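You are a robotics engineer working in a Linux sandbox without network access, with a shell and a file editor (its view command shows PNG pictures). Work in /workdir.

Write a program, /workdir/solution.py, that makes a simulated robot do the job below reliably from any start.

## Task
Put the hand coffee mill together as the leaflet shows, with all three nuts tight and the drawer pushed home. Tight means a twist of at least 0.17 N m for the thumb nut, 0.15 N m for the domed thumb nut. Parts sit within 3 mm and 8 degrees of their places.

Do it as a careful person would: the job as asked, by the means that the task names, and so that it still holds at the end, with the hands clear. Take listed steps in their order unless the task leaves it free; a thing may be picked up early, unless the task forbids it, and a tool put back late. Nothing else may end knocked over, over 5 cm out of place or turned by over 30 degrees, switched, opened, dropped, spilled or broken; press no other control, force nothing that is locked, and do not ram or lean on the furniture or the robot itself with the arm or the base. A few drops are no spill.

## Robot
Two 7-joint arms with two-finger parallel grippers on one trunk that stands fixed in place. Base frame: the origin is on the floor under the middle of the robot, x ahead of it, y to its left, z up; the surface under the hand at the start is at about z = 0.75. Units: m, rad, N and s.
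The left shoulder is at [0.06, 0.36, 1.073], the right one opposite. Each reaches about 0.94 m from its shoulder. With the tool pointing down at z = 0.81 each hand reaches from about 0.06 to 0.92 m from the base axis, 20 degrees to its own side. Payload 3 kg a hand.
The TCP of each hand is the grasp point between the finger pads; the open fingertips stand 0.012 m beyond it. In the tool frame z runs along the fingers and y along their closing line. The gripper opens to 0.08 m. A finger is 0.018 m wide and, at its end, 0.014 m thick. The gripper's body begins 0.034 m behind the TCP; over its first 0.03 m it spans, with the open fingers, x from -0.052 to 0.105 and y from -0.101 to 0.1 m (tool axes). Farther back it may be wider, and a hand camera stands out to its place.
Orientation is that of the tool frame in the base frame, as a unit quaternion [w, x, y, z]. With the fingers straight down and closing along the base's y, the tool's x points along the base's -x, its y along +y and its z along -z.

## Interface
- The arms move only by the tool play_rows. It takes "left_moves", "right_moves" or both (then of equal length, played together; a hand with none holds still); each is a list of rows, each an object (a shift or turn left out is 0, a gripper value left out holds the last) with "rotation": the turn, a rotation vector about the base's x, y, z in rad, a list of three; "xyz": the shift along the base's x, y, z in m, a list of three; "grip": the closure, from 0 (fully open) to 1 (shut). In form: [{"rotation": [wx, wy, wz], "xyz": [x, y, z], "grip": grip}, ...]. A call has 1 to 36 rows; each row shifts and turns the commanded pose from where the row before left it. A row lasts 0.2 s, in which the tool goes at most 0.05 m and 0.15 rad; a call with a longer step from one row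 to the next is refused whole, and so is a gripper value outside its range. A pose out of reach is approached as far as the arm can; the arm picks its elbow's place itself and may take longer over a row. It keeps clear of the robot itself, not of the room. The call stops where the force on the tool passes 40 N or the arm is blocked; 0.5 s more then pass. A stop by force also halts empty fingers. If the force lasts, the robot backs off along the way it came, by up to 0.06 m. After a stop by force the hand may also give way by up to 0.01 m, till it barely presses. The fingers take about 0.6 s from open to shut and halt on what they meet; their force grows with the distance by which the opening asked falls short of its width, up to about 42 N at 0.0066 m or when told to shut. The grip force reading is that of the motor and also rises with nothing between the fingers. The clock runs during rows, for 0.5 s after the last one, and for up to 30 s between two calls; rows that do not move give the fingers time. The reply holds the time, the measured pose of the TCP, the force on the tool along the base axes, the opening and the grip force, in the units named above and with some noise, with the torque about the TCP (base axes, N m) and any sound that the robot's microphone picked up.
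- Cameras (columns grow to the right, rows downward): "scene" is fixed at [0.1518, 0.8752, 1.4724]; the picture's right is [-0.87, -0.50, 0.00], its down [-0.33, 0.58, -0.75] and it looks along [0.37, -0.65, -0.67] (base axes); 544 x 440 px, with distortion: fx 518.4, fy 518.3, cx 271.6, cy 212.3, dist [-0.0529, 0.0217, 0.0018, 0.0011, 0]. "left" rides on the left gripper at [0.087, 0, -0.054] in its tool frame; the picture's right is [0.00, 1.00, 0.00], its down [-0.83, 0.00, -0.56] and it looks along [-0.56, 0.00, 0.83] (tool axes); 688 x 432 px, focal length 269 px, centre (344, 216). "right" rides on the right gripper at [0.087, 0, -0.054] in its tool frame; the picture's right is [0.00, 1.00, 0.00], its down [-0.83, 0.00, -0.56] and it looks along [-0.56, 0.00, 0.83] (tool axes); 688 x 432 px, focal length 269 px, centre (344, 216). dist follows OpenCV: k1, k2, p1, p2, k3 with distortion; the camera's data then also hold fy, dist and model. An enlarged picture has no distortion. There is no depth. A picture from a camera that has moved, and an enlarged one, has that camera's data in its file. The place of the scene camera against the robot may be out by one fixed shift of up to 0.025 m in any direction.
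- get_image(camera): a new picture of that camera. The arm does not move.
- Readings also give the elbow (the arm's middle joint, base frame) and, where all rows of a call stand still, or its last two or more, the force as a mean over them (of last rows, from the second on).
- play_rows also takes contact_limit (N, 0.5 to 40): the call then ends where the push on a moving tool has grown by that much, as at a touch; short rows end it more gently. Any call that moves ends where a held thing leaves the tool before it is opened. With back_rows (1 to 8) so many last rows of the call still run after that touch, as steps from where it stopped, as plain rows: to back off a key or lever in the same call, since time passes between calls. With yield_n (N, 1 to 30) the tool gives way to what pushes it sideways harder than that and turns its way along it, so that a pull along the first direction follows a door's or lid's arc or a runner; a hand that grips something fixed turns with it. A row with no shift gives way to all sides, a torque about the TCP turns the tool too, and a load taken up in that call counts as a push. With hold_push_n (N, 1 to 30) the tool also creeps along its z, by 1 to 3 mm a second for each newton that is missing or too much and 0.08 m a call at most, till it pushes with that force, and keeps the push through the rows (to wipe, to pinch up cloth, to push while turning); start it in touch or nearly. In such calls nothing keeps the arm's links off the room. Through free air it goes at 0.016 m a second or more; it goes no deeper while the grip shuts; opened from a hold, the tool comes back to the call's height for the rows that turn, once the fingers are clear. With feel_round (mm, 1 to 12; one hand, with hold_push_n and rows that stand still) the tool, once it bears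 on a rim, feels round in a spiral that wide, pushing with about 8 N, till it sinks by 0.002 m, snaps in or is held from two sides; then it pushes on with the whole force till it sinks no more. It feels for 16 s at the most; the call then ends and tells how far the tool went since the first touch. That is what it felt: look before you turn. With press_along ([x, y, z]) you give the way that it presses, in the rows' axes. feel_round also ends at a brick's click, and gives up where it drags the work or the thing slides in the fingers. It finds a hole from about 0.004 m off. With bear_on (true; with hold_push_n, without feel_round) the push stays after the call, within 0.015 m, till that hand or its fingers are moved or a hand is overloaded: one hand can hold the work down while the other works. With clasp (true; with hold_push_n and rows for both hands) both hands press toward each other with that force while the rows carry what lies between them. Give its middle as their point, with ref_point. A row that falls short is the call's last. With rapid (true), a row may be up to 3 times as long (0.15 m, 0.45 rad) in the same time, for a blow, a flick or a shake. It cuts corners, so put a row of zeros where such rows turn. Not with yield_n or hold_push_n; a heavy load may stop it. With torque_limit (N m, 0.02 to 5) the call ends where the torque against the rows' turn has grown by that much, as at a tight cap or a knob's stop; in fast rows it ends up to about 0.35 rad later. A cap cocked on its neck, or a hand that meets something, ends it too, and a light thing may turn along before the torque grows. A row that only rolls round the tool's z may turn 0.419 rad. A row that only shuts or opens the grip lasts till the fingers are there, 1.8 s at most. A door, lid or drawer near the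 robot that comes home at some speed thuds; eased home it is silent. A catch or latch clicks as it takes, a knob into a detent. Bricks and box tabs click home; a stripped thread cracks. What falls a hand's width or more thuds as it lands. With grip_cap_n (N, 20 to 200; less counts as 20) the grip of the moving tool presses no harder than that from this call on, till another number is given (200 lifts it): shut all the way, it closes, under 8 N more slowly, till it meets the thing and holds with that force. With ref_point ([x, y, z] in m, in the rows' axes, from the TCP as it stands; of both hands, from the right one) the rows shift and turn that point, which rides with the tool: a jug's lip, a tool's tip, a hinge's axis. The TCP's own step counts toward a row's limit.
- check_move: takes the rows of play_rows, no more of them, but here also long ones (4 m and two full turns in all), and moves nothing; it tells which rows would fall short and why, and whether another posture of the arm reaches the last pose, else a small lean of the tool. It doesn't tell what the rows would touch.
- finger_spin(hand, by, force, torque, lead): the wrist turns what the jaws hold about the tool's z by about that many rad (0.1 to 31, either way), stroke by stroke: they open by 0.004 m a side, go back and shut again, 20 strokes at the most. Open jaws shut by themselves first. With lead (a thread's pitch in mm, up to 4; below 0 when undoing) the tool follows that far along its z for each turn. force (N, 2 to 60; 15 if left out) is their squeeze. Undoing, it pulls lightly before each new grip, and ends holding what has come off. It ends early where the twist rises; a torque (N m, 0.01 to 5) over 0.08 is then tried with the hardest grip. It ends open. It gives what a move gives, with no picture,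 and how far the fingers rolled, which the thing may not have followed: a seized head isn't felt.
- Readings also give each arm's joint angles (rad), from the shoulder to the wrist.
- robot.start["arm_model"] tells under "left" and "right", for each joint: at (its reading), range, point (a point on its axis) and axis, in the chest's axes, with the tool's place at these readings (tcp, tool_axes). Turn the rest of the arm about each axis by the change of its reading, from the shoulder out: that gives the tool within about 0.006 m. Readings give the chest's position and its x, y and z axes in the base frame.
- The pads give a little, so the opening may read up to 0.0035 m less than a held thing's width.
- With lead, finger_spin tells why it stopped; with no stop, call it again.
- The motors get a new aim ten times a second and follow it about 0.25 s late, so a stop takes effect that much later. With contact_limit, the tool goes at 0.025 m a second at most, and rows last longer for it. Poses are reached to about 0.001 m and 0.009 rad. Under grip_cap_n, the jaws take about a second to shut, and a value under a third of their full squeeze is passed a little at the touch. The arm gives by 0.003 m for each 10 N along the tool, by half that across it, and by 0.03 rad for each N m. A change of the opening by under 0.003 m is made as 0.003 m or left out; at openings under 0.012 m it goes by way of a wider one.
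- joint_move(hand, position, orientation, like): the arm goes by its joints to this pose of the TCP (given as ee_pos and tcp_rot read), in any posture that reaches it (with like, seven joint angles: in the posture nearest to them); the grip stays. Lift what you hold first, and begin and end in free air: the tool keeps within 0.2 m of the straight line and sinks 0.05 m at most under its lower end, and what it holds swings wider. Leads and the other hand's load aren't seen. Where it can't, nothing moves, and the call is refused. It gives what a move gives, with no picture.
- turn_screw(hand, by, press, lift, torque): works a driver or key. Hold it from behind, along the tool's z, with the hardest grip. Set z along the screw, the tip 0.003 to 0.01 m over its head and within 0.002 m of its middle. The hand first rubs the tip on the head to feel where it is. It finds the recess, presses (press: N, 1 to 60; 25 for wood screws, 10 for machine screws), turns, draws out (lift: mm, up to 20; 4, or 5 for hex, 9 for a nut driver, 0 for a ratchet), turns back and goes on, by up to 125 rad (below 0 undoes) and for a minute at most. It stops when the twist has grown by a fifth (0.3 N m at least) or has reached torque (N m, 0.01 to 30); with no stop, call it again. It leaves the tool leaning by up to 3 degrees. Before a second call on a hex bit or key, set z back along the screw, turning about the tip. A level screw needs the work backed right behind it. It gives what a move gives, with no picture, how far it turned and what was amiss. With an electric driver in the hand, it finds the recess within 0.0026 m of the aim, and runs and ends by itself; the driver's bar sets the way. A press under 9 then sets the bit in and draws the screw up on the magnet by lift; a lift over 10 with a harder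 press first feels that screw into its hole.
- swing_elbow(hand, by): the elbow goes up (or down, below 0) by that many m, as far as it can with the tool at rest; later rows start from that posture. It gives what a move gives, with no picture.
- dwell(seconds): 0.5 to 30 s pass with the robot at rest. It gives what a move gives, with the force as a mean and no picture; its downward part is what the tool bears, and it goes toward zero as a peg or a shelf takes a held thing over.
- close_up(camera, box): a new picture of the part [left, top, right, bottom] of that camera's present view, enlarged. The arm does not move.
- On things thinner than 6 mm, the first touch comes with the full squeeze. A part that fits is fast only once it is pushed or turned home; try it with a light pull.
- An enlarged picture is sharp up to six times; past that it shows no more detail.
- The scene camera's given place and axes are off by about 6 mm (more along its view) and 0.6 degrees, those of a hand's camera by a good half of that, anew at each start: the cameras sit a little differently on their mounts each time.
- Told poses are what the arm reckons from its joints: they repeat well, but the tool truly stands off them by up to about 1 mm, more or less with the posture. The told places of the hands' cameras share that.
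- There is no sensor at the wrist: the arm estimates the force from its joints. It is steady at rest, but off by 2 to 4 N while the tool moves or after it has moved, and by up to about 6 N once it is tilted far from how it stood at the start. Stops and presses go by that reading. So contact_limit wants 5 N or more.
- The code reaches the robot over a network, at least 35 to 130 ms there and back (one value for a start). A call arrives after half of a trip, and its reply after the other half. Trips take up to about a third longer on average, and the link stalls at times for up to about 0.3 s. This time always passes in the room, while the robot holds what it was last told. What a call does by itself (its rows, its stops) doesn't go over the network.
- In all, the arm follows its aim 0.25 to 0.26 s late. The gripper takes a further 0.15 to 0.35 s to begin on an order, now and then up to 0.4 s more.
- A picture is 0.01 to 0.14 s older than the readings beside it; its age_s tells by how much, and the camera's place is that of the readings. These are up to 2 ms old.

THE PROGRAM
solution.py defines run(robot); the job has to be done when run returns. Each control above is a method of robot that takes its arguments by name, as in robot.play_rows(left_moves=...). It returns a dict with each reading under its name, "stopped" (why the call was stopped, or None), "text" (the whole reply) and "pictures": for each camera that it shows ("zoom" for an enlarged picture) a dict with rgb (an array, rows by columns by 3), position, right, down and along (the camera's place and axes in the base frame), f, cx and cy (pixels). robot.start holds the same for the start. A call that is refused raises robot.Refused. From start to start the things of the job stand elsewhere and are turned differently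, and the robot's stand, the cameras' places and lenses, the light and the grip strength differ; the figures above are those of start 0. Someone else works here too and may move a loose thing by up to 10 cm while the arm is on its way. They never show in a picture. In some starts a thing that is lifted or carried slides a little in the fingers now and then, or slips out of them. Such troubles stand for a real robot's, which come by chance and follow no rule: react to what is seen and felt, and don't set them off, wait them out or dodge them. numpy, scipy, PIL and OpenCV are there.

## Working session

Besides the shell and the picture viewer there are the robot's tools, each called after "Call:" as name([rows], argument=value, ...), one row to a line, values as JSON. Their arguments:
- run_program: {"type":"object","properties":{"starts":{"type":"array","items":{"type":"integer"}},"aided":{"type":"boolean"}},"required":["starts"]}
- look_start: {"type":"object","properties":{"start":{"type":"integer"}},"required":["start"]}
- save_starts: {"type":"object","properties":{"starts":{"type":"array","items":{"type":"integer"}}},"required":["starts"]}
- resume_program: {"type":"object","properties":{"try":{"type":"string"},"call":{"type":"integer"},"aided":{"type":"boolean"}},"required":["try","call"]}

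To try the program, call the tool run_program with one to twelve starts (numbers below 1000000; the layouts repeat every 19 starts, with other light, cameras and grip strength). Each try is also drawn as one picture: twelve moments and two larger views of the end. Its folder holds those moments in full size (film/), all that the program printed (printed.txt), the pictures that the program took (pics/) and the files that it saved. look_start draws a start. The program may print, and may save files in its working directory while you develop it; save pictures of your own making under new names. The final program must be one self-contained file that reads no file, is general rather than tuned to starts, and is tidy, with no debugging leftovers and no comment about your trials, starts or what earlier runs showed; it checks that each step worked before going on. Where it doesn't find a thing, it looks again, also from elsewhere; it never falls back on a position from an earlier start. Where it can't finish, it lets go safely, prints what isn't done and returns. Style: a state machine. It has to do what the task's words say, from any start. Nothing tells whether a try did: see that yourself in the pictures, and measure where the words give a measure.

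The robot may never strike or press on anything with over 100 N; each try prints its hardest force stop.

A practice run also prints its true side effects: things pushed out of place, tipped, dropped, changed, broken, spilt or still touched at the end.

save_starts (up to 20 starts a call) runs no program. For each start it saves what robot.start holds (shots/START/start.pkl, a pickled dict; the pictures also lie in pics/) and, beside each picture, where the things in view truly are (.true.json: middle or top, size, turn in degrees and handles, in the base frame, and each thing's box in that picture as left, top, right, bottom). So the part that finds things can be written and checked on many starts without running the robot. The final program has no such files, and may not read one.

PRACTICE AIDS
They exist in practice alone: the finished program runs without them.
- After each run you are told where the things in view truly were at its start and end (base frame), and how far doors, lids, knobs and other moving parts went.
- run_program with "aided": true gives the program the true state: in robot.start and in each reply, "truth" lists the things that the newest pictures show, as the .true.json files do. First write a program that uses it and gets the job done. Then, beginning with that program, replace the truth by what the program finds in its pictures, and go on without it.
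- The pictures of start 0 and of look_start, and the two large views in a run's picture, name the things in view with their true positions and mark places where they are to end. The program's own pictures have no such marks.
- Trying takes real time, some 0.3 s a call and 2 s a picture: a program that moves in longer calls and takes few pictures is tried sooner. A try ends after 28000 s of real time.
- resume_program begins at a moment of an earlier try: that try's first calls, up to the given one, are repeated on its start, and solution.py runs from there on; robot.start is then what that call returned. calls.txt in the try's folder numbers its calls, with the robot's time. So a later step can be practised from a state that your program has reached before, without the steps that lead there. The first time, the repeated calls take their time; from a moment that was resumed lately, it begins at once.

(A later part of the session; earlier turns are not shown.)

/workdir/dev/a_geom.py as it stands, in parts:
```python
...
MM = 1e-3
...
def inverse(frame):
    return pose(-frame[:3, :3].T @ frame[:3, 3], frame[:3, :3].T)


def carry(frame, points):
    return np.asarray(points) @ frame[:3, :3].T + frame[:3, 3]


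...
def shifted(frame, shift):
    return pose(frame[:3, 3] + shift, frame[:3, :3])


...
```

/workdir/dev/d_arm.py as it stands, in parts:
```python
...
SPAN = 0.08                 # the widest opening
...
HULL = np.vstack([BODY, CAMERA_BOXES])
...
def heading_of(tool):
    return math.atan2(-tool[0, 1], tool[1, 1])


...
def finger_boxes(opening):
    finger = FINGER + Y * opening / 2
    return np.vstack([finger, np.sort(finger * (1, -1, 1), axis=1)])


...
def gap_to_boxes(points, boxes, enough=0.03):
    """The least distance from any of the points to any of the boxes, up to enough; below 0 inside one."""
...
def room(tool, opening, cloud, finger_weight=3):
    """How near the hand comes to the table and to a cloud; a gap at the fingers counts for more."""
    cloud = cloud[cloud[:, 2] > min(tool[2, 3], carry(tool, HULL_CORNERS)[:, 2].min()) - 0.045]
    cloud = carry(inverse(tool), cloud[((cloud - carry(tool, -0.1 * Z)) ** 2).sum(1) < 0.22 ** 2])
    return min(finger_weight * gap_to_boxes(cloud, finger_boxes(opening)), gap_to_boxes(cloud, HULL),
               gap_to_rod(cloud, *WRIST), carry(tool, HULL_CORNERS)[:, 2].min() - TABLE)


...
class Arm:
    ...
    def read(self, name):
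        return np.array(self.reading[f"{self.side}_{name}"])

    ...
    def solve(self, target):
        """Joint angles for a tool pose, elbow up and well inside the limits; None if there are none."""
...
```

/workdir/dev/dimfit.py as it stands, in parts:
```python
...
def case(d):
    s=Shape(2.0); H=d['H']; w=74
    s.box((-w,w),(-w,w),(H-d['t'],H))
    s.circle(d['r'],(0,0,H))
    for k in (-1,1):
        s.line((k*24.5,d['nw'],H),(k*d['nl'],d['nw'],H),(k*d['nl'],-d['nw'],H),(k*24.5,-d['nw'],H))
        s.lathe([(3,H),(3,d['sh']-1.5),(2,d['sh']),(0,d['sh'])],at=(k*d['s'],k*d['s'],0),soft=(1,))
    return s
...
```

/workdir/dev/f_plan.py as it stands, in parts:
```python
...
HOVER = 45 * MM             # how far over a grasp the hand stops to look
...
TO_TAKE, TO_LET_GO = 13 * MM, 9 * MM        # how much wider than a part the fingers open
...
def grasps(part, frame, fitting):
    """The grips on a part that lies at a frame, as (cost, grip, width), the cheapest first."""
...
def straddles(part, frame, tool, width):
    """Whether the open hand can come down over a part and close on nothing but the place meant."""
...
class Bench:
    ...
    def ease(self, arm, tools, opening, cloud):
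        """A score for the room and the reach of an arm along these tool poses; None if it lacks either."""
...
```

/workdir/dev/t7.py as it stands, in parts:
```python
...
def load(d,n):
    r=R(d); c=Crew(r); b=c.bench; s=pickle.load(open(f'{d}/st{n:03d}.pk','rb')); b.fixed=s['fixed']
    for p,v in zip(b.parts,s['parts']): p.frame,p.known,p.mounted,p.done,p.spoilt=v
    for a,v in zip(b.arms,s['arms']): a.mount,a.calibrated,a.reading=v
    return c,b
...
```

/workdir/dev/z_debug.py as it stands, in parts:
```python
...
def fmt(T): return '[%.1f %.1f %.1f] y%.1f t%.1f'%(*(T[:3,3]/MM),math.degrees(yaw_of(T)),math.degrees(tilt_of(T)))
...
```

```bash
cd /workdir && sed -n 331,600p dev/f_plan.py
```

```text
        cloud = self.cloud(part)
        spots = self.free_spots(part.middle(), np.vstack([self.cloud(), *spared]))
        for hold, _ in sorted(self.holds(self.arms, part, cloud, True), key=lambda entry: -entry[1]):
            for goal, _ in self.set_downs(hold, spots, np.vstack([cloud, *spared]), heading_of(part.frame @ hold.grip)):
                return Move(hold, goal, False)
        return None

    def built(self, part):
        """A cloud over the fixed things and over the mill as it will stand when a part's turn comes."""
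        frame, earlier = self.case.frame, self.parts[1:self.parts.index(part)]
        near = self.fixed[np.linalg.norm(self.fixed - frame[:3, 3], axis=1) < 0.7]
        places = [(one, frame @ one.entry) for one in earlier]
        if part is self.dome:
            places += [(self.crank, frame @ self.crank.entry @ pose(yaw=k * math.pi / 4)) for k in range(1, 8)]
        return np.vstack([near, self.case.cloud, *(self.bulk(*place) for place in places)])

    def barred(self, part, stage):
        """Whether the mill, built up to a stage, keeps both hands from a part where it lies."""
        return (apart(part.frame, self.case.frame) < 0.3 and not any(self.holds(self.arms, part, self.built(stage)))
                and any(self.holds(self.arms, part, self.fixed)))

    def onward(self, part):
        """A move that fits a part, or else one that lays it down in a better way; None if there is none."""
        def nearer(lying):
            return (tilt_of(lying) < tilt_of(part.frame) - 0.5
                    or any(self.direct(arm, part, lying, scores, True) for arm in self.arms))

        def rightable(lying):
            return any(self.taking(hold, lying, cloud) for hold in righting)

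        cloud, scores = self.cloud(part), {}
        move = (first(self.direct(arm, part, part.frame, scores) for arm in self.arms)
                or first(self.staged(arm, part, nearer) for arm in self.arms))
        if move is None and tilt_of(part.frame) > 0.5:
            holds = (Hold(arm, part, *grasp[1:]) for arm in self.arms for grasp in grasps(part, part.frame, False))
            righting = [hold for hold in holds if self.rights(hold)]
            move = first(self.staged(arm, part, rightable) for arm in self.arms)
        return move

    def hindrances(self, part):
        """The loose parts but for which a part could be moved onward."""
        near = {other: other.frame for other in self.loose() if other is not part
                and min(np.linalg.norm(other.middle() - one.middle()) for one in (part, self.case)) < 0.25}
        for other in near:
            other.frame = None
        move = near and self.onward(part)
        for other, frame in near.items():
            other.frame = frame
        return [other for other in near if move and (self.taking(move.hold, part.frame, other.cloud) is None
                                                     or move.fitting and not self.landing(move.hold, other.cloud, {})[0])]

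    def moves(self, part):
        """Moves that serve to bring a part to its place, the better kinds first; None for a kind that has none."""
        if self.caution == CAUTIONS[-1]:
            self.clear_round(part)
        if part in (self.spindle, self.hopper):
            yield from (self.aside(other) for other in self.loose() if other is not part and self.barred(other, other))
        yield self.onward(part)
        yield from map(self.aside, self.hindrances(part))
        place = part.middle()
        if self.caution < 1 and np.linalg.norm(self.free_spots(place, self.cloud(part))[0] - place[:2]) > 0.05:
            yield self.aside(part)

    def shoves(self, part):
        """Strokes of the shut fingers, as (arm, start, end), that push a part's upper half: toward a free place,
        across its length, and so as to tip it onto its foot."""
        own, cloud = part.cloud, self.cloud(part)
        foot, top = own[:, 2].min(), own[:, 2].max()
        aim = np.array([*own[own[:, 2] > (foot + top) / 2, :2].mean(0), (foot + top) / 2 - 2 * MM])
        wish = 0.04 * unit(np.array([*self.free_spots(aim, cloud)[0], aim[2]]) - aim) - (top - foot) * part.frame[:3, 2]
        length, beside = (0.045 if foot < TABLE + 0.02 else 0.02), cKDTree(cloud[cloud[:, 2] > foot + 5 * MM])
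        for way in sorted(map(level, np.arange(16) * math.pi / 8), key=lambda way: -way @ wish - np.ptp(own @ np.cross(Z, way))):
            gaps = [beside.query(own + way * share * length)[0].min() for share in (0, 0.5, 1)]
            if min(gaps) < min(gaps[0] - 1 * MM, 10 * MM):
                continue
            for lean, arm, heading in product(LEANS, self.arms, np.arange(12) * math.pi / 6):
                tool = stance(aim + Z * tip_drop(lean), heading, lean)
                starts = (shifted(tool, -way * back) for back in np.arange(0.012, 0.13, 0.004))
                start = next((one for one in starts if room(one, 0, own, 1) > 4 * MM), None)
                if start is not None:
                    end = shifted(start, way * (length + 5 * MM))
                    if (self.ease(arm, [start, shifted(start, Z * HOVER)], 0, np.vstack([cloud, own]))
                            and self.ease(arm, [start, end, shifted(end, Z * HOVER)], 0, cloud)):
                        yield arm, start, end

    # ---- screwing and pushing

    @staticmethod
    def screw_tool(part, position, heading):
        pinch = part.pinches[0]
        return stance(position + Z * ((pinch.centre[2] - pinch.depth) * MM + tip_drop(0)), heading)

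    def window(self, part, cloud, least, need=6 * MM):
        """The heading at which a stroke on a nut begins and how far it can go from there; None if too little."""
        home, step, flags, need = self.home(part)[:3, 3], 2 * math.pi / 42, [], self.caution * need
        for k in range(42):
            tool = self.screw_tool(part, home, -k * step)
            joints = self.left.solve(tool) if room(tool, SCREW_OPENING, cloud) > need else None
            flags.append(joints is not None and self.left.forearm_room(joints, cloud) > 0.7 * need)
        start, length = longest_run(flags)
        sweep = min((length - 1) * step, 1.8)
        return (-(start + (length - 1) / 2) * step + sweep / 2, sweep) if sweep > least else None

    def brakes(self, cloud, least=FAIR_SWEEP):
        """Poses in which the right hand's shut fingers stand in the way of the crank's knob, each with its side
        of the mill and the domed nut's window beside that hand."""
        centre = carry(self.case.frame, Z * 0.168)
        towards = self.right.bearing(centre) + math.pi
        for aside, lean in product((0, 0.3, -0.3, 0.6, -0.6, 0.9, -0.9, 1.2), (-1.0, -1.2, -0.8)):
            side = towards + aside
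            tool = stance(centre + 0.085 * level(side) + Z * tip_drop(lean), side + math.pi, lean)
            if self.ease(self.right, [tool, tool @ pose(-Z * STAND_OFF)], 0, cloud):
                other = self.right.cloud(tool, self.right.solve(tool), 0)
                other = other[other[:, 2] > centre[2] + 0.02]
                window = self.window(self.dome, np.vstack([cloud, other]), least, 22 * MM)
                if window:
                    yield tool, side, *window

    def pusher(self, cloud):
        """An arm, and the pose in which its shut fingers touch the knob of the drawer when that is home."""
        knob = self.home(self.drawer) @ pose(DRAWER_KNOB)
        back = self.way(self.drawer) * (self.drawer.rest_of_way * MM + RUN_UP)
        for arm, lean in product((self.left, self.right), (-0.45, 0.85)):
            tool = stance((0, 0, 0), -math.copysign(math.pi / 2, lean), lean)
            tool = knob @ shifted(tool, -carry(tool, (math.copysign(9.3, lean) * MM, 0, 12 * MM)))
            if self.ease(arm, [tool, shifted(tool, back), shifted(tool, back + Z * OUTLOOK)], 0, cloud):
                return arm, tool
        return None

    # ---- the case's place

    def can_land(self, part):
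        """Whether some hold on the upright part would bring it onto the mill when its turn comes."""
        cloud, upright, scores = self.built(part), pose(Z * TABLE), {}
        return any(self.landing(Hold(arm, part, grip, width), cloud, scores)[0] for arm in self.arms
                   for _, grip, width in grasps(part, upright, True) if straddles(part, upright, upright @ grip, width))

    def workable(self, frame, *leaving):
        """Whether every later step has room and is within reach with the case at this frame, once some parts are
        leaving its way."""
        if gap_to_boxes(carry(inverse(frame), self.fixed), DRAWER_LANE) < 4 * MM:
            return False
        before, self.case.frame = self.case.frame, frame
        answer = (all(self.window(nut, self.built(nut), FAIR_SWEEP) for nut in self.nuts)
                  and self.pusher(self.built(self.drawer)) and any(self.brakes(self.built(self.crank)))
                  and all(self.can_land(part) for part in (self.drawer, self.ring, self.hopper))
                  and not any(self.barred(part, self.spindle) for part in self.loose() if part not in leaving))
        self.case.frame = before
        return bool(answer)

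    def roomy(self, frame, margin, *leaving):
        """Whether the case's place stays workable however the case may wander, with this margin."""
        return all(self.workable(nudged(frame, margin * drift), *leaving) for drift in (np.zeros(6), *DRIFTS))

    def shunts(self):
        """Places to which the bare case can go without passing over a fixed thing, each with the loose parts that
        lie in its way; the least troublesome first."""
        start, loose = self.case.frame, self.loose()
        outline = self.case.shape.cloud[self.case.shape.cloud[:, 2] == 0]
        outline = outline[np.abs(outline).max(1) > 0.07][::2]
        clouds = [self.fixed, *(part.cloud for part in loose)]
        owners = np.repeat(np.arange(len(clouds) + 1), [*map(len, clouds), 1])
        tree, found = cKDTree(np.vstack(clouds)[:, :2]), []
        for x, y, swing in product(*start[:2, 3, None] + np.arange(-0.3, 0.31, 0.03), np.radians(range(-180, 180, 15))):
            if x > 0.38 and 0 < y < 0.5:
                goal = pose((x, y, TABLE), yaw=yaw_of(start) + swing)
                cost = apart(start, goal) + 0.06 * abs(swing)
                swept = np.vstack([carry(frame, outline) for frame in between(start, goal, swing, 0.015)])[:, :2]
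                met = {*owners[tree.query(swept, distance_upper_bound=8 * MM)[1]],
                       *owners[tree.query(swept[-len(outline):], distance_upper_bound=22 * MM)[1]]}
                if 0 not in met:
                    in_way = [part for i, part in enumerate(loose) if i + 1 in met]
                    found.append((cost + 0.15 * len(in_way), goal, in_way))
        return [entry[1:] for entry in sorted(found, key=lambda entry: entry[0])]

    def relocation(self):
        """The next move that serves to bring the bare case to a workable place."""
        case, cloud = self.case, self.cloud(self.case)
        holds = [hold for hold, _ in islice(self.holds([self.left], case, cloud), 8)]
        for goal, in_way in self.shunts():
            if not self.roomy(goal, 1.3, *in_way):
                continue
            for hold in holds:
                tool = goal @ hold.grip
                if self.ease(self.left, [tool, shifted(tool, Z * HOVER)], hold.width + TO_LET_GO, cloud):
                    lane = (carry(frame, case.shape.cloud) for frame in between(case.frame, goal))
                    move = self.aside(in_way[0], *lane) if in_way else Move(hold, goal, False)
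                    if move:
                        return move
                    break
        return None

    # ---- ways through the air

    def viewpoints(self, arm, target, radius, heading, leans):
        """Tool poses near a heading whose camera has the ball of this radius round a target in plain sight."""
        cloud = self.cloud()
        around = cloud[np.linalg.norm(cloud - target, axis=1) > radius + 0.02]
        for aside, lean in product(sorted(np.arange(-8, 8) * math.pi / 8, key=abs), leans):
            for distance in 1.2 * radius + np.array([0.15, 0.21, 0.28]):
                tool = stance((0, 0, 0), heading + aside, lean)
                tool = shifted(tool, target - carry(tool @ CAMERA, Z * distance))
                if (gap_to_rod(around, target, (tool @ CAMERA)[:3, 3], 4 * MM) > 0
                        and room(tool, SPAN, cloud, 1) > 22 * MM and self.ease(arm, [tool], SPAN, cloud)):
                    yield tool
                    break

    @staticmethod
    def passable(tool, opening, cloud, hold):
        """Whether a hand and its load, if any, keep well clear of the table and of a cloud."""
        if room(tool, opening, cloud, 1) < (AMPLE_ROOM if hold else 22 * MM):
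            return False
        if hold is None:
            return tool[2, 3] > TABLE + 0.035
        frame, shape = tool @ inverse(hold.grip), hold.part.shape
        return (lowest(shape, frame) > TABLE + 12 * MM
                and gap_to_boxes(carry(inverse(frame), cloud), shape.bounds[None]) > 12 * MM)

    def path(self, arm, course, opening, cloud, hold):
        """A course, raised so that it leads a hand over everything; a load is kept low."""
        start, *_, goal = poses = [arm.tool, *course]
        heights = [max(min(start[2, 3], goal[2, 3]) if hold else tool[2, 3], self.cruise) for tool in poses]
        for i, tool in enumerate(poses):
            while heights[i] < TABLE + 0.5 and not self.passable(at_height(tool, heights[i]), opening, cloud, hold):
                heights[i] += 0.008
        heights = np.array([max(heights[max(i - 1, 0):i + 2]) for i in range(len(poses))])
        heights[[0, -1]] = np.maximum(heights[[0, -1]], (start[2, 3], goal[2, 3]))
        heights = np.minimum(np.maximum.accumulate(heights), np.maximum.accumulate(heights[::-1])[::-1])
        raised = [arm.within_reach(at_height(tool, z), start, goal) for tool, z in zip(poses, heights)]
        way = [start]
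        for tool in (*raised, goal):
            if not np.allclose(tool, way[-1], atol=1e-5):
                way += between(way[-1], tool, stride=0.045 if len(way) > 1 else 0.02)
        return way[1:]

    def detours(self, hold, goal):
        """Tool poses beside the mill, if the straight way to a goal off its axis would lead a load over it."""
        centre, cloud = self.case.frame[:3, 3] * (1, 1, 0), self.cloud(hold.part)
        start, end = (hold.part.middle(tool @ inverse(hold.grip)) * (1, 1, 0) - centre for tool in (hold.arm.tool, goal))
        radius = min(np.linalg.norm(start), np.linalg.norm(end), 0.17) - 0.02
        if radius > 0.03 and gap_to_rod(np.zeros((1, 3)), start, end, radius) < 0:
            side = unit(unit(start) + unit(end))
            for way, out, rise in product((side, -side), (0.06, 0.09), (0.01, 0.04)):
                beside = shifted(goal, way * (radius + out) - end + Z * rise)
                if (beside[0, 3] > NEAR_EDGE + 0.1 and self.passable(beside, hold.width, cloud, hold)
                        and self.ease(hold.arm, [beside], hold.width, cloud)):
                    yield beside

    def route(self, arm, goal, righted, opening, cloud, hold):
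        """A path that the arm can follow in a good posture, turning either way round; None if there is none."""
        short = wrap(heading_of(goal) - heading_of(arm.tool))
        for swing in (short, short - math.copysign(2 * math.pi, short)):
            course = arm.course(goal, swing, righted)
            if arm.track(course):
                way = self.path(arm, course, opening, cloud, hold)
                track = arm.track(way)
                if (track and arm.droop(track[-1]) < 0.7 and abs(track[-1][2]) < 1.1
                        and all(arm.forearm_room(joints, cloud) > 0 for joints in track)):
                    return way
        return None
```

```bash
cd /workdir && cat dev/c_parts.py; cat dev/t7.py; cat dev/t38.py; cat dev/t40.py; ls runs/041_start207/*.pk | tail -8
```

```text
# --------------------------------------------------------------------------- the mill's parts

LID = 87                    # height of the case's top, mm
SQUARE = 100.7              # height of the middle of the square on the spindle, mm
PITCH = 1 * MM              # of all three threads
STUD = 58.1                 # the studs stand this far out along both axes, mm
DRAWER_KNOB = np.array([0, -26.8, 19.5]) * MM       # where the drawer is pushed, in its axes


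def cap(radius, foot, top, steps=6):
    """The corners of a rounded top."""
    angles = np.linspace(0, math.pi / 2, steps)[:-1]
    return [(radius * math.cos(a), foot + (top - foot) * math.sin(a)) for a in angles] + [(0, top)]


def case_shape():
    """The drawer's opening faces -y."""
    shape = Shape(2.0).box((-73.9, 73.9), (-73.9, 73.9), (75.4, LID)).circle(24.4, (0, 0, LID))
    shape.box((-73.5, 73.5), (-73.5, 73.5), (0, 12), edges=False)
    shape.box((-64, 64), (-64, 64), (12, 75.4), edges=False)
    for side in (-1, 1):
        shape.line(*[(side * x, y, LID) for x, y in ((24.5, 6.3), (33.6, 6.3), (33.6, -6.3), (24.5, -6.3))])
        shape.lathe([(2.9, LID), (2.9, 103.5), (2, 105.2), (0, 105.2)], (side * STUD, side * STUD, 0), soft=(1,))
    shape.cloud = shape.cloud[np.linalg.norm(shape.cloud[:, :2], axis=1) > 24.4 * MM]
    return shape


def opening_shape():
    """The rim of the drawer's opening in the case."""
    shape = Shape(1.5).line((-41.2, -64.2, 13), (-41.2, -64.2, 51.5), (41.2, -64.2, 51.5), (41.2, -64.2, 13))
    return shape.box((-64, 64), (-64, 64), (12, 75.4), edges=False)


THREADED_TIP = [(2.85, 105.2), (2.85, 115.7), (1.9, 117.3), (0, 117.3)]


def spindle_shape():
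    shape = Shape(0.7).lathe([(0, 0), (4, 0), (4, 13.2), (16.6, 13.2), (7.7, 37.2), (4.92, 37.2), (4.92, 96.2),
                              (0, 96.2)])
    shape.box((-3.25, 3.25), (-3.25, 3.25), (96.2, 105.2), edges=False)
    return shape.lathe(THREADED_TIP, soft=(1,))


def square_shape():
    """The spindle's upper end, about the middle of its square."""
    shape = Shape(0.3).box((-3.25, 3.25), (-3.25, 3.25), (-4.5, 4.5))
    shape.lathe([(4.92, -12), (4.92, -4.5), (0, -4.5)])
    return shape.lathe(THREADED_TIP, (0, 0, -SQUARE), soft=(1,))


def ears_shape():
    """The two lugs of the ring burr."""
    return Shape(1.0).box((22.8, 32.5), (-5, 5), (16, 20)).box((-22.8, -32.5), (-5, 5), (16, 20))


def ring_shape():
    return ears_shape().lathe([(15, 0), (22.5, 0), (23.5, 1), (23.5, 30), (22.5, 31), (18.45, 31), (12.9, 18), (15, 0)],
                              soft=(6,))


def hopper_shape():
    shape = Shape(1.2).lathe([(24.4, 0), (34.1, 0), (34.1, 3.9), (27.6, 3.9), (27.6, 9.2), (41.3, 39.9), (38.05, 39.9),
                              (24.4, 8.4), (24.4, 0)], soft=(4, 7))
    shape.lathe([(5.4, 27), (11, 27), (11, 52.9), (10, 53.9), (5.4, 53.9), (5.4, 27)])
    for side in (-1, 1):
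        shape.box((side * 32, side * 93), (-11, 11), (0, 3.5)).circle(4, (side * 82.2, 0, 3.5))
    return shape


def nut_shape():
    return Shape(0.6).lathe([(3.3, 0), (6.7, 0), (6.7, 8), (12.53, 8), (12.53, 17), (11.5, 18), (3.3, 18), (3.3, 0)])


def collar_shape():
    return Shape(0.7).lathe([(6.1, 0), (15, 0), (16, 1), (16, 7), (15, 8), (6.1, 8), (5.55, 4), (6.1, 0)], soft=(6,))


def crank_shape():
    """The hub lies at the origin, the knob along +x."""
    shape = Shape(0.8).lathe([(0, 0), (10.45, 0), (10.45, 9.4), (9.85, 10), (0, 10)])
    shape.line(*[(3.7 * x, 3.7 * y, 10) for x, y in ((1, 1), (-1, 1), (-1, -1), (1, -1), (1, 1))])
    shape.box((8.5, 91.9), (-5.6, 5.6), (4, 7.8))
    knob = [(0, 0), (5, 0), (5, 4), (6, 7.8), (6, 16.5), (9.8, 17.5), (12.85, 20.5)] + cap(12.85, 31.6, 38)
    return shape.lathe(knob, (85, 0, 0), soft=range(4, 12))


def dome_shape():
    return Shape(0.6).lathe([(0, 0), (3.3, 0), (12.53, 0), (12.53, 13.2)] + cap(12.2, 13.2, 19.5, 7), soft=range(5, 10))


def drawer_shape():
    """The origin lies at the foot of the front's inner face, and the knob points along -y."""
    shape = Shape(2.0).box((-44.7, 44.7), (-7.6, 0), (0, 42)).box((-40, 40), (111.4, 116.2), (0, 36))
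    shape.box((-35.2, 35.2), (0, 111.4), (0, 5))
    for side in (-1, 1):
        shape.box((side * 40, side * 35.2), (0, 111.4), (0, 36))
    knob = [(3.9, 0), (3.9, 7.5), (8.7, 10.4), (8.7, 17.7), (6.7, 19.2), (0, 19.2)]
    return shape.lathe(knob, (0, -7.6, 21), turn(X * math.pi / 2), soft=(2, 3))


def bottle_shape():
    """A square syrup bottle, which is no part of the mill."""
    return Shape(2.0).box((-24, 24), (-24, 24), (5, 105)).lathe([(14, 105), (14, 133), (10, 133)])


ROUND = 24                  # the symmetry of a part that looks alike all round
ACROSS, ALONG = (Y, -Y), (X, -X)

# Where the fingers may close on a part: the middle between them and the closing lines (None for any line across
# its z), in its axes; the width; how far the fingertips go past the middle; whether the part can be fitted so.
Pinch = namedtuple("Pinch", "centre closings width depth fits", defaults=(True,))


def seat(x, y, z, yaw=0.0):
    return pose(np.array([x, y, z]) * MM, yaw=yaw)


@dataclass(eq=False)
class Part:
    """A part of the mill: what it looks like, how it is held and fitted, and what is known of it."""

    name: str
    shape: Shape
    symmetry: int                   # how many turns about its z look alike
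    tint: tuple                     # see View.tint
    pinches: list
    entry: np.ndarray = None        # where the hand lets go of it, in the case's axes
    gates: tuple = ()               # how far before the entry the hand stops to take aim, mm
    way: tuple = (0, 0, 1)          # from the entry back along the way that it comes
    rest_of_way: float = 0          # how far it is then screwed or pushed on, mm
    twist: float = 0                # at which it counts as tight, N m
    reversible: bool = False
    frame: np.ndarray = None        # its pose when last seen
    known: bool = False
    mounted: bool = False
    done: bool = False
    spoilt: tuple = ()              # tool poses at which taking it has failed
    in_vain: tuple = ()             # places where it has been looked for since it was lost

    @cached_property
    def rests(self):
        """The ways in which it can lie by itself, upright first."""
        ups = thinned([Z, *stable_ups(self.shape)], self.symmetry, 0.3)
        return [Rest(self.shape, up, self.symmetry) for up in ups if not (self.reversible and up[2] < -0.9)]

    @property
    def slack(self):
        """How far short of its entry it may come to rest, as a nut does on the start of its thread."""
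        return (2 + 0.3 * self.rest_of_way) * MM

    @property
    def cloud(self):
        return carry(self.frame, self.shape.cloud)

    def corners(self, margin=6 * MM):
        return carry(self.frame, list(product(*(self.shape.bounds + [[-margin], [margin]]).T)))

    def middle(self, frame=None):
        return carry(self.frame if frame is None else frame, self.shape.bounds.mean(0))


def mill_parts():
    """The parts in the order of the leaflet."""
    plate = [Pinch(48.3 * side * axis + 82 * Z, (axis, -axis), 51.3, 5) for axis in (Y, X) for side in (-1, 1)]
    walls = [Pinch((37.6 * side, y, 29), ALONG, 4.8, 7, y < 20) for y in (18, 56, 96) for side in (-1, 1)]
    nuts = [Part(f"{which} thumb nut", nut_shape(), ROUND, (0.15, -0.56), [Pinch((0, 0, 13), None, 25, 6.5)],
                 seat(side * STUD, side * STUD, 98), (11,), rest_of_way=7, twist=0.17)
            for which, side in (("first", 1), ("second", -1))]
    return [
        Part("case", case_shape(), 2, (0.35, -0.2), plate),
        Part("spindle", spindle_shape(), ROUND, (0.08, -0.06), [Pinch((0, 0, 82), None, 9.8, 6)],
             seat(0, 0, 54), (56, 17)),
        Part("ring burr", ring_shape(), 2, (0.04, 0.0),
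             [Pinch((0, 0, 26), None, 47, 3.6), *(Pinch((0, 0, z), None, 47, 5, False) for z in (14, 4))],
             seat(0, 0, 67), (111, 24)),
        Part("hopper", hopper_shape(), 2, (0.44, -1.1),
             [Pinch((0, 0, 48.5), None, 22, 6), Pinch((0, 0, 51), None, 22, 4, False),
              Pinch((0, 0, 2), ACROSS, 68.2, 4, False)], seat(0, 0, LID, math.pi / 4), (91, 60, 21)),
        *nuts,
        Part("collar", collar_shape(), ROUND, (0.77, -0.13), [Pinch((0, 0, 4), None, 32, 2.8)],
             seat(0, 0, 141), (34,), reversible=True),
        Part("crank", crank_shape(), 1, (0.07, 0.06),
             [Pinch((21, 0, 5.9), (Y,), 11.2, 4.7), Pinch((45, 0, 5.9), ACROSS, 11.2, 4.7, False),
              Pinch((85, 0, 27), None, 25.7, 6, False), Pinch((45, 0, 5.9), (Z, -Z), 3.8, 4, False)],
             seat(0, 0, 150), (33,)),
        Part("domed nut", dome_shape(), ROUND, (0.03, 0.03), [Pinch((0, 0, 6.6), None, 25, 5.2)],
             seat(0, 0, 165), (11,), rest_of_way=5, twist=0.15),
        Part("drawer", drawer_shape(), 1, (0.33, -0.27),
             [*walls, Pinch((0, 113.8, 29), ACROSS, 4.8, 7, False), Pinch((0, -21.6, 21), ALONG, 17.4, 6, False)],
             seat(0, -118, 12.8), (86,), (0, -1, 0), 53.8),
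    ]
exec(open('/workdir/dev/off.py').read())
class R:
    def __init__(s,d): s.start=pickle.load(open(d+'/start.pk','rb'))
def load(d,n):
    r=R(d); c=Crew(r); b=c.bench; s=pickle.load(open(f'{d}/st{n:03d}.pk','rb')); b.fixed=s['fixed']
    for p,v in zip(b.parts,s['parts']): p.frame,p.known,p.mounted,p.done,p.spoilt=v
    for a,v in zip(b.arms,s['arms']): a.mount,a.calibrated,a.reading=v
    return c,b
if __name__=='__main__':
    c,b=load('runs/018_start39',18); a=b.left
    print(a.limits.round(2), a.joints, fmt(a.tool), fmt(b.right.tool))
    for place,h,l in STATIONS:
        for st in (0*X,.07*X,.07*Y):
            t=stance((0,0,0),h,l); t=shifted(t,place-(t@CAMERA)[:3,3]+st)
            w=carry(t,-.207*Z); j=a.solve(t)
            print(place,st,'%.3f'%np.linalg.norm(w-a.pivots[0]),None if j is None else j.round(2))
exec(open('/workdir/dev/t22.py').read())
def event(a):
    d,n=a.split(':'); d='runs/'+d.replace('s','_start'); n=int(n)
    l=[l for l in open(d+'/log.txt') if ' c%d '%n in l and 'make_out' in l][0]
    name=re.search(r'make_out d\d+ (.*) met',l)[1]; g=np.array(re.search(r'\[(.*?)\]',l)[1].split(),float)*MM
    st=max(k for k in (int(f[-6:-3]) for f in glob.glob(d+'/st[0-9]*.pk')) if k<=n)
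    c,b=load(d,st); p=next(p for p in b.parts if p.name==name); p.known=False
    return c,b,p,g,[c.screened(view(d,k,b.left)) for k in shots(d,n-8,n)][-2:],l
if sys.argv[0].endswith('t38.py'):
  fs=[]
  for a in sys.argv[1:]:
    c,b,p,g,V,l=event(a); print(a,l.split('make_out')[1].strip())
    S=Sieve(p.shape,V,g[:2]+[[-.06],[.06]]); r=S.sift(c.perches,60000); U=unlike(p,r,8)
    for f in U[:5]:
        s=[s for s,x in r if x is f][0]; f2,m=c.fit(p,V,f,ROUGHLY,8*MM); print('  %.2f'%s,fmt(f),'-> %.2f'%m,fmt(f2))
    for k,v in enumerate(V): fs.append('/tmp/q%d.jpg'%len(fs)); overlay(v,p.shape,U[0],fs[-1])
  import os; os.system('python3 dev/mont.py /tmp/m.png 4 0.45 '+' '.join(fs))
exec(open('/workdir/dev/t22.py').read())
for a in sys.argv[1:]:
    d,r,name=a.split(':'); d='runs/'+d.replace('s','_start'); a0,b0=map(int,r.split('-'))
    st=max(k for k in (int(f[-6:-3]) for f in glob.glob(d+'/st[0-9]*.pk')) if k<=a0)
    c,b=load(d,st); p=next(p for p in b.parts if p.name.startswith(name)); p.known=False
    V=[c.screened(view(d,k,b.left)) for k in shots(d,a0,b0)]; t0=time.time()
    r=c.shortlist(p,V,Sieve(p.shape,V,c.perches).sift(b.case.middle(),.16,300000),ROUGHLY,12)
    print(a,len(V),'%.0fs'%(time.time()-t0),' | '.join('%.2f %s t%.0f'%(s,(p.middle(f)/MM).round(),math.degrees(tilt_of(f))) for s,f in r[:3]),flush=True)
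runs/041_start207/st559.pk
runs/041_start207/st567.pk
runs/041_start207/st612.pk
runs/041_start207/st620.pk
runs/041_start207/st628.pk
runs/041_start207/st636.pk
runs/041_start207/start.pk
runs/041_start207/tour.pk
```

```bash
cd /workdir && cat dev/d_arm.py
```

```text
# --------------------------------------------------------------------------- the arms

DOWN = np.diag([-1.0, 1.0, -1.0])
CAMERA = pose((0.0866, 0, -0.0539), turn(-Y * 0.5975) @ turn(Z * math.pi / 2))
SPAN = 0.08                 # the widest opening
TOUCH = 8                   # the push, in N, at which a guarded move stops

# The hand as boxes (lowest corner, highest corner) in the tool's axes, and the wrist behind it as a rod.
BODY = np.array([[(-22, -101, -60), (22, 101, -34)], [(-32, -104, -125), (32, 104, -60)],
                 [(-52, -25, -90), (-22, 25, -45)]]) * MM
CAMERA_BOXES = np.array([[(70, -16, -72), (106, 16, -35)], [(22, -8, -100), (70, 8, -62)]]) * MM
HULL = np.vstack([BODY, CAMERA_BOXES])
HULL_CORNERS = np.vstack([list(product(*box.T)) for box in HULL])
FINGER = np.array([[(-9.3, 0, -6.6), (9.3, 14.5, 12)], [(-10.5, 7, -16), (10.5, 21, -6.6)],
                   [(-10.8, 12, -34), (10.8, 28, -16)]]) * MM
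WRIST = (-0.15 * Z, -0.23 * Z, 0.052)


class Dropped(Setback):
    """What the hand held has left it."""


class Refused(Setback):
    """The robot would not take a call."""


class Blocked(Setback):
    """An arm was stopped on its way."""


def stance(position, heading, lean=0.0):
    """A tool pose with a level closing line. With heading 0 the camera is on the robot's side of the hand;
    a lean above 0 raises the camera."""
    return pose(position, turn(Z * heading) @ turn(Y * lean) @ DOWN)


def heading_of(tool):
    return math.atan2(-tool[0, 1], tool[1, 1])


def tip_drop(lean):
    """How far the lowest corner of a finger lies under the TCP."""
    return (12 * math.cos(lean) + 8 * abs(math.sin(lean))) * MM


def underside(tool):
    """The height of the highest surface that the hand can work on in this pose."""
    tips = tool[2, 3] - tip_drop(math.atan2(tool[2, 0], -tool[2, 2]))
    return min(tips + 1.5 * MM, carry(tool, HULL_CORNERS)[:, 2].min() - 4 * MM)


def finger_boxes(opening):
    finger = FINGER + Y * opening / 2
    return np.vstack([finger, np.sort(finger * (1, -1, 1), axis=1)])


def boxes_shape(boxes):
    shape = Shape(3.0)
    for box in boxes:
        shape.box(*box.T / MM, edges=False)
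    return shape


def gap_to_boxes(points, boxes, enough=0.03):
    """The least distance from any of the points to any of the boxes, up to enough; below 0 inside one."""
    points = points[((points > boxes[:, 0].min(0) - enough) & (points < boxes[:, 1].max(0) + enough)).all(1)]
    for low, high in boxes:
        out = np.maximum(low - points, points - high)
        inmost = np.maximum(np.maximum(out[:, 0], out[:, 1]), out[:, 2])
        near = inmost < enough
        gaps = np.linalg.norm(np.maximum(out[near], 0), axis=1) + np.minimum(inmost[near], 0)
        enough = gaps.min(initial=enough)
    return enough


def gap_to_rod(points, a, b, radius):
    share = np.clip((points - a) @ (b - a) / ((b - a) @ (b - a)), 0, 1)
    return np.linalg.norm(points - a - np.outer(share, b - a), axis=1).min(initial=1.0) - radius


def room(tool, opening, cloud, finger_weight=3):
    """How near the hand comes to the table and to a cloud; a gap at the fingers counts for more."""
    cloud = cloud[cloud[:, 2] > min(tool[2, 3], carry(tool, HULL_CORNERS)[:, 2].min()) - 0.045]
    cloud = carry(inverse(tool), cloud[((cloud - carry(tool, -0.1 * Z)) ** 2).sum(1) < 0.22 ** 2])
    return min(finger_weight * gap_to_boxes(cloud, finger_boxes(opening)), gap_to_boxes(cloud, HULL),
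               gap_to_rod(cloud, *WRIST), carry(tool, HULL_CORNERS)[:, 2].min() - TABLE)


def between(start, end, swing=None, stride=0.04):
    """Poses along a straight way, the last of them its end; swing is the change of heading."""
    if swing is None:
        swing = wrap(heading_of(end) - heading_of(start))
    shift, rest = end[:3, 3] - start[:3, 3], turn_between(start, turn(-Z * swing) @ end[:3, :3])
    count = math.ceil(max(np.linalg.norm(shift) / stride, (abs(swing) + np.linalg.norm(rest)) / 0.135, 1))
    return [pose(start[:3, 3] + s * shift, turn(Z * s * swing) @ turn(s * rest) @ start[:3, :3])
            for s in np.arange(1, count + 1) / count]


class Arm:
    """One arm: its readings, its joints' geometry, its camera, and the calls that move it."""

    def __init__(self, robot, side):
        self.robot, self.side = robot, side
        self.reading = robot.start
        model = robot.start["arm_model"][side]
        chest = pose(robot.start["chest position"], np.array(robot.start["chest axes"]).T)
        self.rest, self.limits = np.array(model["at"]), np.array(model["range"])
        self.pivots, self.axes = carry(chest, model["point"]), unit(np.array(model["axis"]) @ chest[:3, :3].T)
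        self.handed = np.sign(self.axes[0, 2])      # the two arms are mirror images
        self.tool_at_rest = self.tool
        self.parking = stance((0.35, 0.55 if side == "left" else -0.45, 1.15), 0)
        self.mount = np.eye(4)          # the camera's true pose in the axes of its told pose
        self.calibrated = False
        self.white = self.view(robot.start["pictures"][side]).white

    # ---- readings

    def read(self, name):
        return np.array(self.reading[f"{self.side}_{name}"])

    @property
    def tool(self):
        w, x, y, z = self.read("tcp_rot")
        return pose(self.read("ee_pos"), Rotation.from_quat([x, y, z, w]).as_matrix())

    @property
    def joints(self):
        return self.read("joint angles")

    @property
    def opening(self):
        return float(self.read("opening"))

    # ---- geometry

    def links(self, joints):
        """The tool's pose, and each joint's place and axis, at these angles."""
        rotation, shift, pivots, axes = np.eye(3), np.zeros(3), [], []
        for pivot, axis, angle in zip(self.pivots, self.axes, joints - self.rest):
            pivots.append(rotation @ pivot + shift)
            axes.append(rotation @ axis)
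            rotation = rotation @ turn(axis * angle)
            shift = pivots[-1] - rotation @ pivot
        return pose(shift, rotation) @ self.tool_at_rest, np.array(pivots), np.array(axes)

    def bearing(self, position):
        x, y, _ = position - self.pivots[0]
        return math.atan2(y, x)

    def stretch(self, tool):
        """From the shoulder to the wrist, at a tool pose."""
        return carry(tool, -0.207 * Z) - self.pivots[0]

    def within_reach(self, tool, *reached):
        """A tool pose, drawn toward the shoulder if it stretches the arm both far and more than some others do."""
        out, most = self.stretch(tool), max([0.79, *(np.linalg.norm(self.stretch(one)) for one in reached)])
        return shifted(tool, -unit(out) * max(np.linalg.norm(out) - most, 0))

    def aloft(self, tool):
        """A tool pose brought to the height of the shoulder, at an easy distance from it."""
        out = (tool[:3, 3] - self.pivots[0]) * (1, 1, 0)
        return pose(self.pivots[0] + unit(out) * np.clip(np.linalg.norm(out), 0.42, 0.55) + Z * 0.04, tool[:3, :3])

    def course(self, goal, swing, righted=False):
        """Poses that lead to a goal with this change of heading; if righted, the hand points straight down between."""
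        if not righted:
            return between(self.tool, goal, swing, 0.03)
        here, there = (self.within_reach(stance(tool[:3, 3], heading_of(tool))) for tool in (self.tool, goal))
        legs = (self.tool, here, 0), (here, there, swing), (there, goal, 0)
        return [tool for leg in legs for tool in between(*leg, 0.03)]

    def slack(self, joints):
        """How far the joints are from their limits, and the elbow from being straight."""
        return min((joints - self.limits[:, 0]).min(), (self.limits[:, 1] - joints).min(), joints[3] - 0.5)

    def droop(self, joints):
        """By what angle the elbow has swung from its highest place round the line from shoulder to wrist."""
        shoulder, elbow, wrist = self.links(joints)[1][[0, 3, 4]]
        return math.acos(np.clip(unit(np.cross(wrist - shoulder, Z)) @ unit(np.cross(wrist - shoulder, elbow - shoulder)), -1, 1))

    def _approach(self, target, joints, upright=0.0):
        """The joint angles one least step nearer to a tool pose, and how far off the tool was before it."""
        tool, pivots, axes = self.links(joints)
        error = np.r_[target[:3, 3] - tool[:3, 3], 0.3 * turn_between(tool, target)]
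        jacobian = np.vstack([np.cross(axes, tool[:3, 3] - pivots).T, 0.3 * axes.T])
        wish = -upright * joints * (np.arange(7) == 2)
        step = wish + jacobian.T @ np.linalg.solve(jacobian @ jacobian.T + 1e-5 * np.eye(6), error - jacobian @ wish)
        return joints + step / max(1, np.abs(step).max() / 0.5), np.linalg.norm(error)

    def solve(self, target):
        """Joint angles for a tool pose, elbow up and well inside the limits; None if there are none."""
        out = self.stretch(target)
        if np.linalg.norm(out) > 0.81:
            return None
        bearing, middle = math.atan2(out[1], out[0]), self.limits[6].mean()
        joints = np.array([self.handed * bearing, 0.2, 0, 2.0, 0, 1.0, self.handed * (bearing - heading_of(target))])
        for count in range(16):
            joints, error = self._approach(target, joints, 0.5)
            if count > 2 and error < 0.5 * MM:
                joints[6] = middle + wrap(joints[6] - middle)
                return joints if self.slack(joints) > 0.2 and abs(joints[2]) < 0.7 and abs(joints[4]) < 1.7 else None
        return None

    def track(self, poses):
        """The joint angles that the arm will take along these poses; None if it cannot follow them freely."""
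        joints = self.joints
        track = [joints]
        least = min(0.06, self.slack(joints) - 0.02)
        for target in poses:
            for _ in range(7):
                joints, error = self._approach(target, joints)
                if error < 2 * MM:
                    break
            if error > 2 * MM or self.slack(joints) < least:
                return None
            track.append(joints)
        return track

    def forearm(self, joints):
        """The forearm as rods (one end, other end, radius); it meets the wrist from one side."""
        _, pivots, axes = self.links(joints)
        wrist, back, side = pivots[4], -self.handed * axes[4], self.handed * axes[5]
        return [(wrist, wrist + 0.08 * side, 0.052), (wrist + 0.085 * side, wrist + 0.06 * side + 0.2 * back, 0.042),
                (wrist + 0.23 * back, pivots[3], 0.066)]

    def forearm_room(self, joints, cloud):
        cloud = cloud[cloud[:, 2] > TABLE + 0.04][::3]
        return min(min(gap_to_rod(cloud, a, b, radius), min(a[2], b[2]) - radius - TABLE - 0.04)
                   for a, b, radius in self.forearm(joints))

    def cloud(self, tool, joints, opening):
        """Points over the hand, the wrist and the forearm."""
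        ball = unit(np.array([way for way in product((-2, -1, 0, 1, 2), repeat=3) if max(np.abs(way)) == 2]))
        rods = [(carry(tool, WRIST[0]), carry(tool, WRIST[1]), WRIST[2]), *self.forearm(joints)]
        balls = [centre + radius * ball for a, b, radius in rods for centre in np.linspace(a, b, 5)]
        return np.vstack([carry(tool, boxes_shape([*finger_boxes(opening), *HULL]).cloud), *balls])

    # ---- calls

    def call(self, name, **arguments):
        try:
            reply = getattr(self.robot, name)(**arguments)
        except self.robot.Refused as refusal:
            raise Refused(f"{name} was refused: {refusal}")
        if f"{self.side}_ee_pos" in reply:
            self.reading = reply
        if "left the tool" in (reply.get("stopped") or ""):
            raise Dropped("the part slipped out of the fingers")
        return reply

    def play(self, rows, guard=None):
        """Plays rows. With a guard (N) a touch ends them quietly; otherwise any stop is a setback."""
        options = {"contact_limit": guard} if guard else {}
        for i in range(0, len(rows), 36):
            stopped = self.call("play_rows", **{f"{self.side}_moves": rows[i:i + 36]}, **options)["stopped"]
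            if stopped and guard:
                return
            if stopped:
                raise Blocked(f"the {self.side} arm was stopped: {stopped}")

    def follow(self, poses, opening=None, guard=None):
        poses = [self.tool, *poses]
        rows = [{"xyz": (b[:3, 3] - a[:3, 3]).tolist(), "rotation": turn_between(a, b).tolist()}
                for a, b in zip(poses[:-1], poses[1:])]
        if opening is not None:
            rows = rows or [{}]
            rows[len(rows) // 3].update(self.grip_row(opening))
        self.play(rows, guard)

    def retrace(self, trail):
        """Goes back along the poses on which the arm has got stuck, as it does near the robot's own body."""
        gaps = [apart(tool, self.tool) + 0.2 * np.linalg.norm(turn_between(tool, self.tool)) for tool in trail]
        back = trail[:max(np.argmin(gaps), 1)][::-1]
        self.follow(between(self.tool, back[0]) + back[1:])
        self.raise_elbow()

    def go(self, target):
        self.follow(between(self.tool, target, stride=0.02))

    def shift(self, shift):
        self.go(shifted(self.tool, shift))

    def settle(self, target):
        """Goes to a pose nearby and takes up what the arm falls short of it."""
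        for _ in range(3):
            if apart(self.tool, target) > 0.25 * MM or np.linalg.norm(turn_between(self.tool, target)) > 0.005:
                self.go(target)

    def feel(self, target, guard=TOUCH):
        """Goes slowly to a pose, or till it touches something; returns how far it fell short."""
        way = unit(target[:3, 3] - self.tool[:3, 3])
        self.follow(between(self.tool, target, stride=5 * MM), guard=guard)
        return (target[:3, 3] - self.tool[:3, 3]) @ way

    def wriggle(self, target, way):
        """Presses along a way and feels round till the load sinks in; returns how far it then is from a pose."""
        self.call("play_rows", **{f"{self.side}_moves": [{}, {}]}, hold_push_n=TOUCH, feel_round=3, press_along=way.tolist())
        return (target[:3, 3] - self.tool[:3, 3]) @ way

    def swing_to(self, target):
        joints = self.solve(target)
        if joints is None:
            raise Refused("the pose is out of reach")
        x, y, z, w = Rotation.from_matrix(target[:3, :3]).as_quat().tolist()
        self.call("joint_move", hand=self.side, position=target[:3, 3].tolist(), orientation=[w, x, y, z],
                  like=joints.tolist())

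    def change_posture(self, target):
        """If the hand is high over everything, takes it by the joints to a pose, if need be by way of a plain one."""
        if self.tool[2, 3] > TABLE + 0.33:
            try:
                self.swing_to(target)
            except Refused:
                self.swing_to(stance(self.tool[:3, 3], self.bearing(self.tool[:3, 3])))
                self.swing_to(target)

    def raise_elbow(self):
        if self.droop(self.joints) > 0.35:
            self.call("swing_elbow", hand=self.side, by=0.3)

    def stroke_rows(self, sweep, width, opening):
        """Rows that grip a knurled head as hard as the fingers can, turn it clockwise, let go and turn back."""
        count = math.ceil(sweep / 0.38)
        there, back = ([{"rotation": [0, 0, way * sweep / count]}] * count for way in (-1, 1))
        return [self.grip_row(width - 7 * MM), *there, self.grip_row(opening), *back]

    def withstands(self, torque):
        """Whether the knurled head between the fingers takes this twist without turning on."""
        reply = self.call("finger_spin", hand=self.side, by=0.7, force=60, torque=torque, lead=PITCH / MM)
        if reply["stopped"] and "torque asked" not in reply["stopped"]:
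            raise Setback(f"the stroke was stopped: {reply['stopped']}")
        return bool(reply["stopped"]) and abs(reply["fingers rolled"]) < 0.3

    @staticmethod
    def grip_row(opening):
        return {"grip": float(np.clip(1 - opening / SPAN, 0, 1))}

    def grip(self, opening):
        self.play([self.grip_row(opening)])

    def look(self, points=None):
        """A picture of the hand's camera, enlarged round the points if there are any."""
        if points is None:
            picture = self.call("get_image", camera=self.side)["pictures"][self.side]
        else:
            lens = self.robot.start["pictures"][self.side]
            size = np.array(lens["rgb"].shape[1::-1])
            seen = carry(inverse(self.tool @ CAMERA @ self.mount), points)
            pixels = [lens["cx"], lens["cy"]] + lens["f"] * seen[:, :2] / np.maximum(seen[:, 2:], 0.01)
            pixels = np.clip(pixels, 0, size)
            half = size / 2 * np.clip((np.ptp(pixels, axis=0) / size).max(), 1 / 6, 0.99)
            middle = np.clip((pixels.min(0) + pixels.max(0)) / 2, half, size - half)
            box = [int(round(edge)) for edge in (*(middle - half), *(middle + half))]
            picture = self.call("close_up", camera=self.side, box=box)["pictures"]["zoom"]
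        return self.view(picture)

    def view(self, picture):
        view = View(picture, self.mount)
        view.screens = [(boxes_shape([*finger_boxes(self.opening), BODY[0]]), self.tool)]
        return view
```

```bash
cd /workdir && cat > dev/t41.py <<'EOF'
exec(open('/workdir/dev/t7.py').read().split("if __name__")[0])
import time
c,b=load('runs/041_start207',551); p=b.collar
print(fmt(p.frame), fmt(inverse(b.case.frame)@p.frame), fmt(b.case.frame))
cloud=b.cloud(p)
for b.caution in (1,0.2):
  for cost,grip,width in [*grasps(p,p.frame,False)]:
    tool=p.frame@grip; a=b.left
    op=min(width+TO_TAKE,SPAN)
    loc=carry(inverse(tool),cloud)
    print('%.1f'%(cost/MM),'h%.2f'%heading_of(tool),'lean %.2f'%math.atan2(tool[2,0],-tool[2,2]),'str',straddles(p,p.frame,tool,width),'room %.1f'%(room(tool,op,cloud)/MM),'fing %.1f hull %.1f'%(gap_to_boxes(loc,finger_boxes(op))/MM,gap_to_boxes(loc,HULL)/MM),'ik',a.solve(tool) is not None, b.ease(a,[tool,shifted(tool,Z*HOVER)],op,cloud))
  break
EOF
OMP_NUM_THREADS=1 python3 dev/t41.py; ls runs/041_start207/ | grep -E "d10[3-5]"
```

```text
[575.5 434.3 765.3] yaw -176.6 tilt 147.27 [-84.3 -9.4 15.2] yaw -121.4 tilt 147.27 [631.4 370.5 750.1] yaw -55.1 tilt 0.01
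0.0 h-0.95 lean -0.00 str True room -21.1 fing -1.1 hull -21.1 ik True None
0.0 h-0.95 lean -0.00 str True room -21.1 fing -1.1 hull -21.1 ik True None
0.0 h2.19 lean 0.00 str True room -21.1 fing -1.1 hull -21.1 ik False None
0.0 h2.19 lean 0.00 str True room -21.1 fing -1.1 hull -21.1 ik False None
3.6 h-0.95 lean 0.30 str True room -31.4 fing -1.1 hull -31.4 ik True None
3.6 h-0.95 lean 0.30 str True room -31.5 fing -2.2 hull -31.5 ik True None
3.6 h-0.95 lean -0.30 str True room -10.6 fing 0.8 hull -10.6 ik True None
3.6 h-0.95 lean -0.30 str True room -12.9 fing -3.0 hull -12.9 ik True None
3.6 h2.19 lean 0.30 str True room -14.6 fing 0.8 hull -14.6 ik True None
3.6 h2.19 lean 0.30 str True room -15.4 fing -3.0 hull -15.4 ik True None
3.6 h2.19 lean -0.30 str True room -31.4 fing -1.1 hull -31.4 ik False None
3.6 h2.19 lean -0.30 str True room -31.5 fing -2.2 hull -31.5 ik False None
5.4 h-0.95 lean -0.45 str True room -8.9 fing 1.7 hull -8.9 ik True None
5.4 h-0.95 lean -0.45 str True room -12.5 fing -1.9 hull -12.5 ik True None
5.4 h2.19 lean -0.45 str True room -41.4 fing -5.1 hull -28.6 ik False None
5.4 h2.19 lean -0.45 str True room -42.8 fing -4.3 hull -26.8 ik False None
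6.6 h-0.95 lean 0.55 str True room -48.3 fing -5.1 hull -29.6 ik True None
6.6 h-0.95 lean 0.55 str True room -48.3 fing -6.6 hull -28.6 ik True None
6.6 h2.19 lean 0.55 str True room -16.0 fing 2.0 hull -16.0 ik True None
6.6 h2.19 lean 0.55 str True room -14.9 fing -1.4 hull -14.9 ik True None
9.6 h-0.95 lean 0.80 str True room -43.4 fing -7.3 hull -31.8 ik True None
9.6 h-0.95 lean 0.80 str True room -46.3 fing -7.3 hull -31.4 ik True None
9.6 h2.19 lean 0.80 str True room -4.0 fing 1.6 hull -4.0 ik True None
9.6 h2.19 lean 0.80 str True room -3.5 fing -1.2 hull -2.9 ik True None
d103_ex0.jpg
d103_ex1.jpg
d104_ex0.jpg
d104_ex1.jpg
d105_ex0.jpg
d105_ex1.jpg
```

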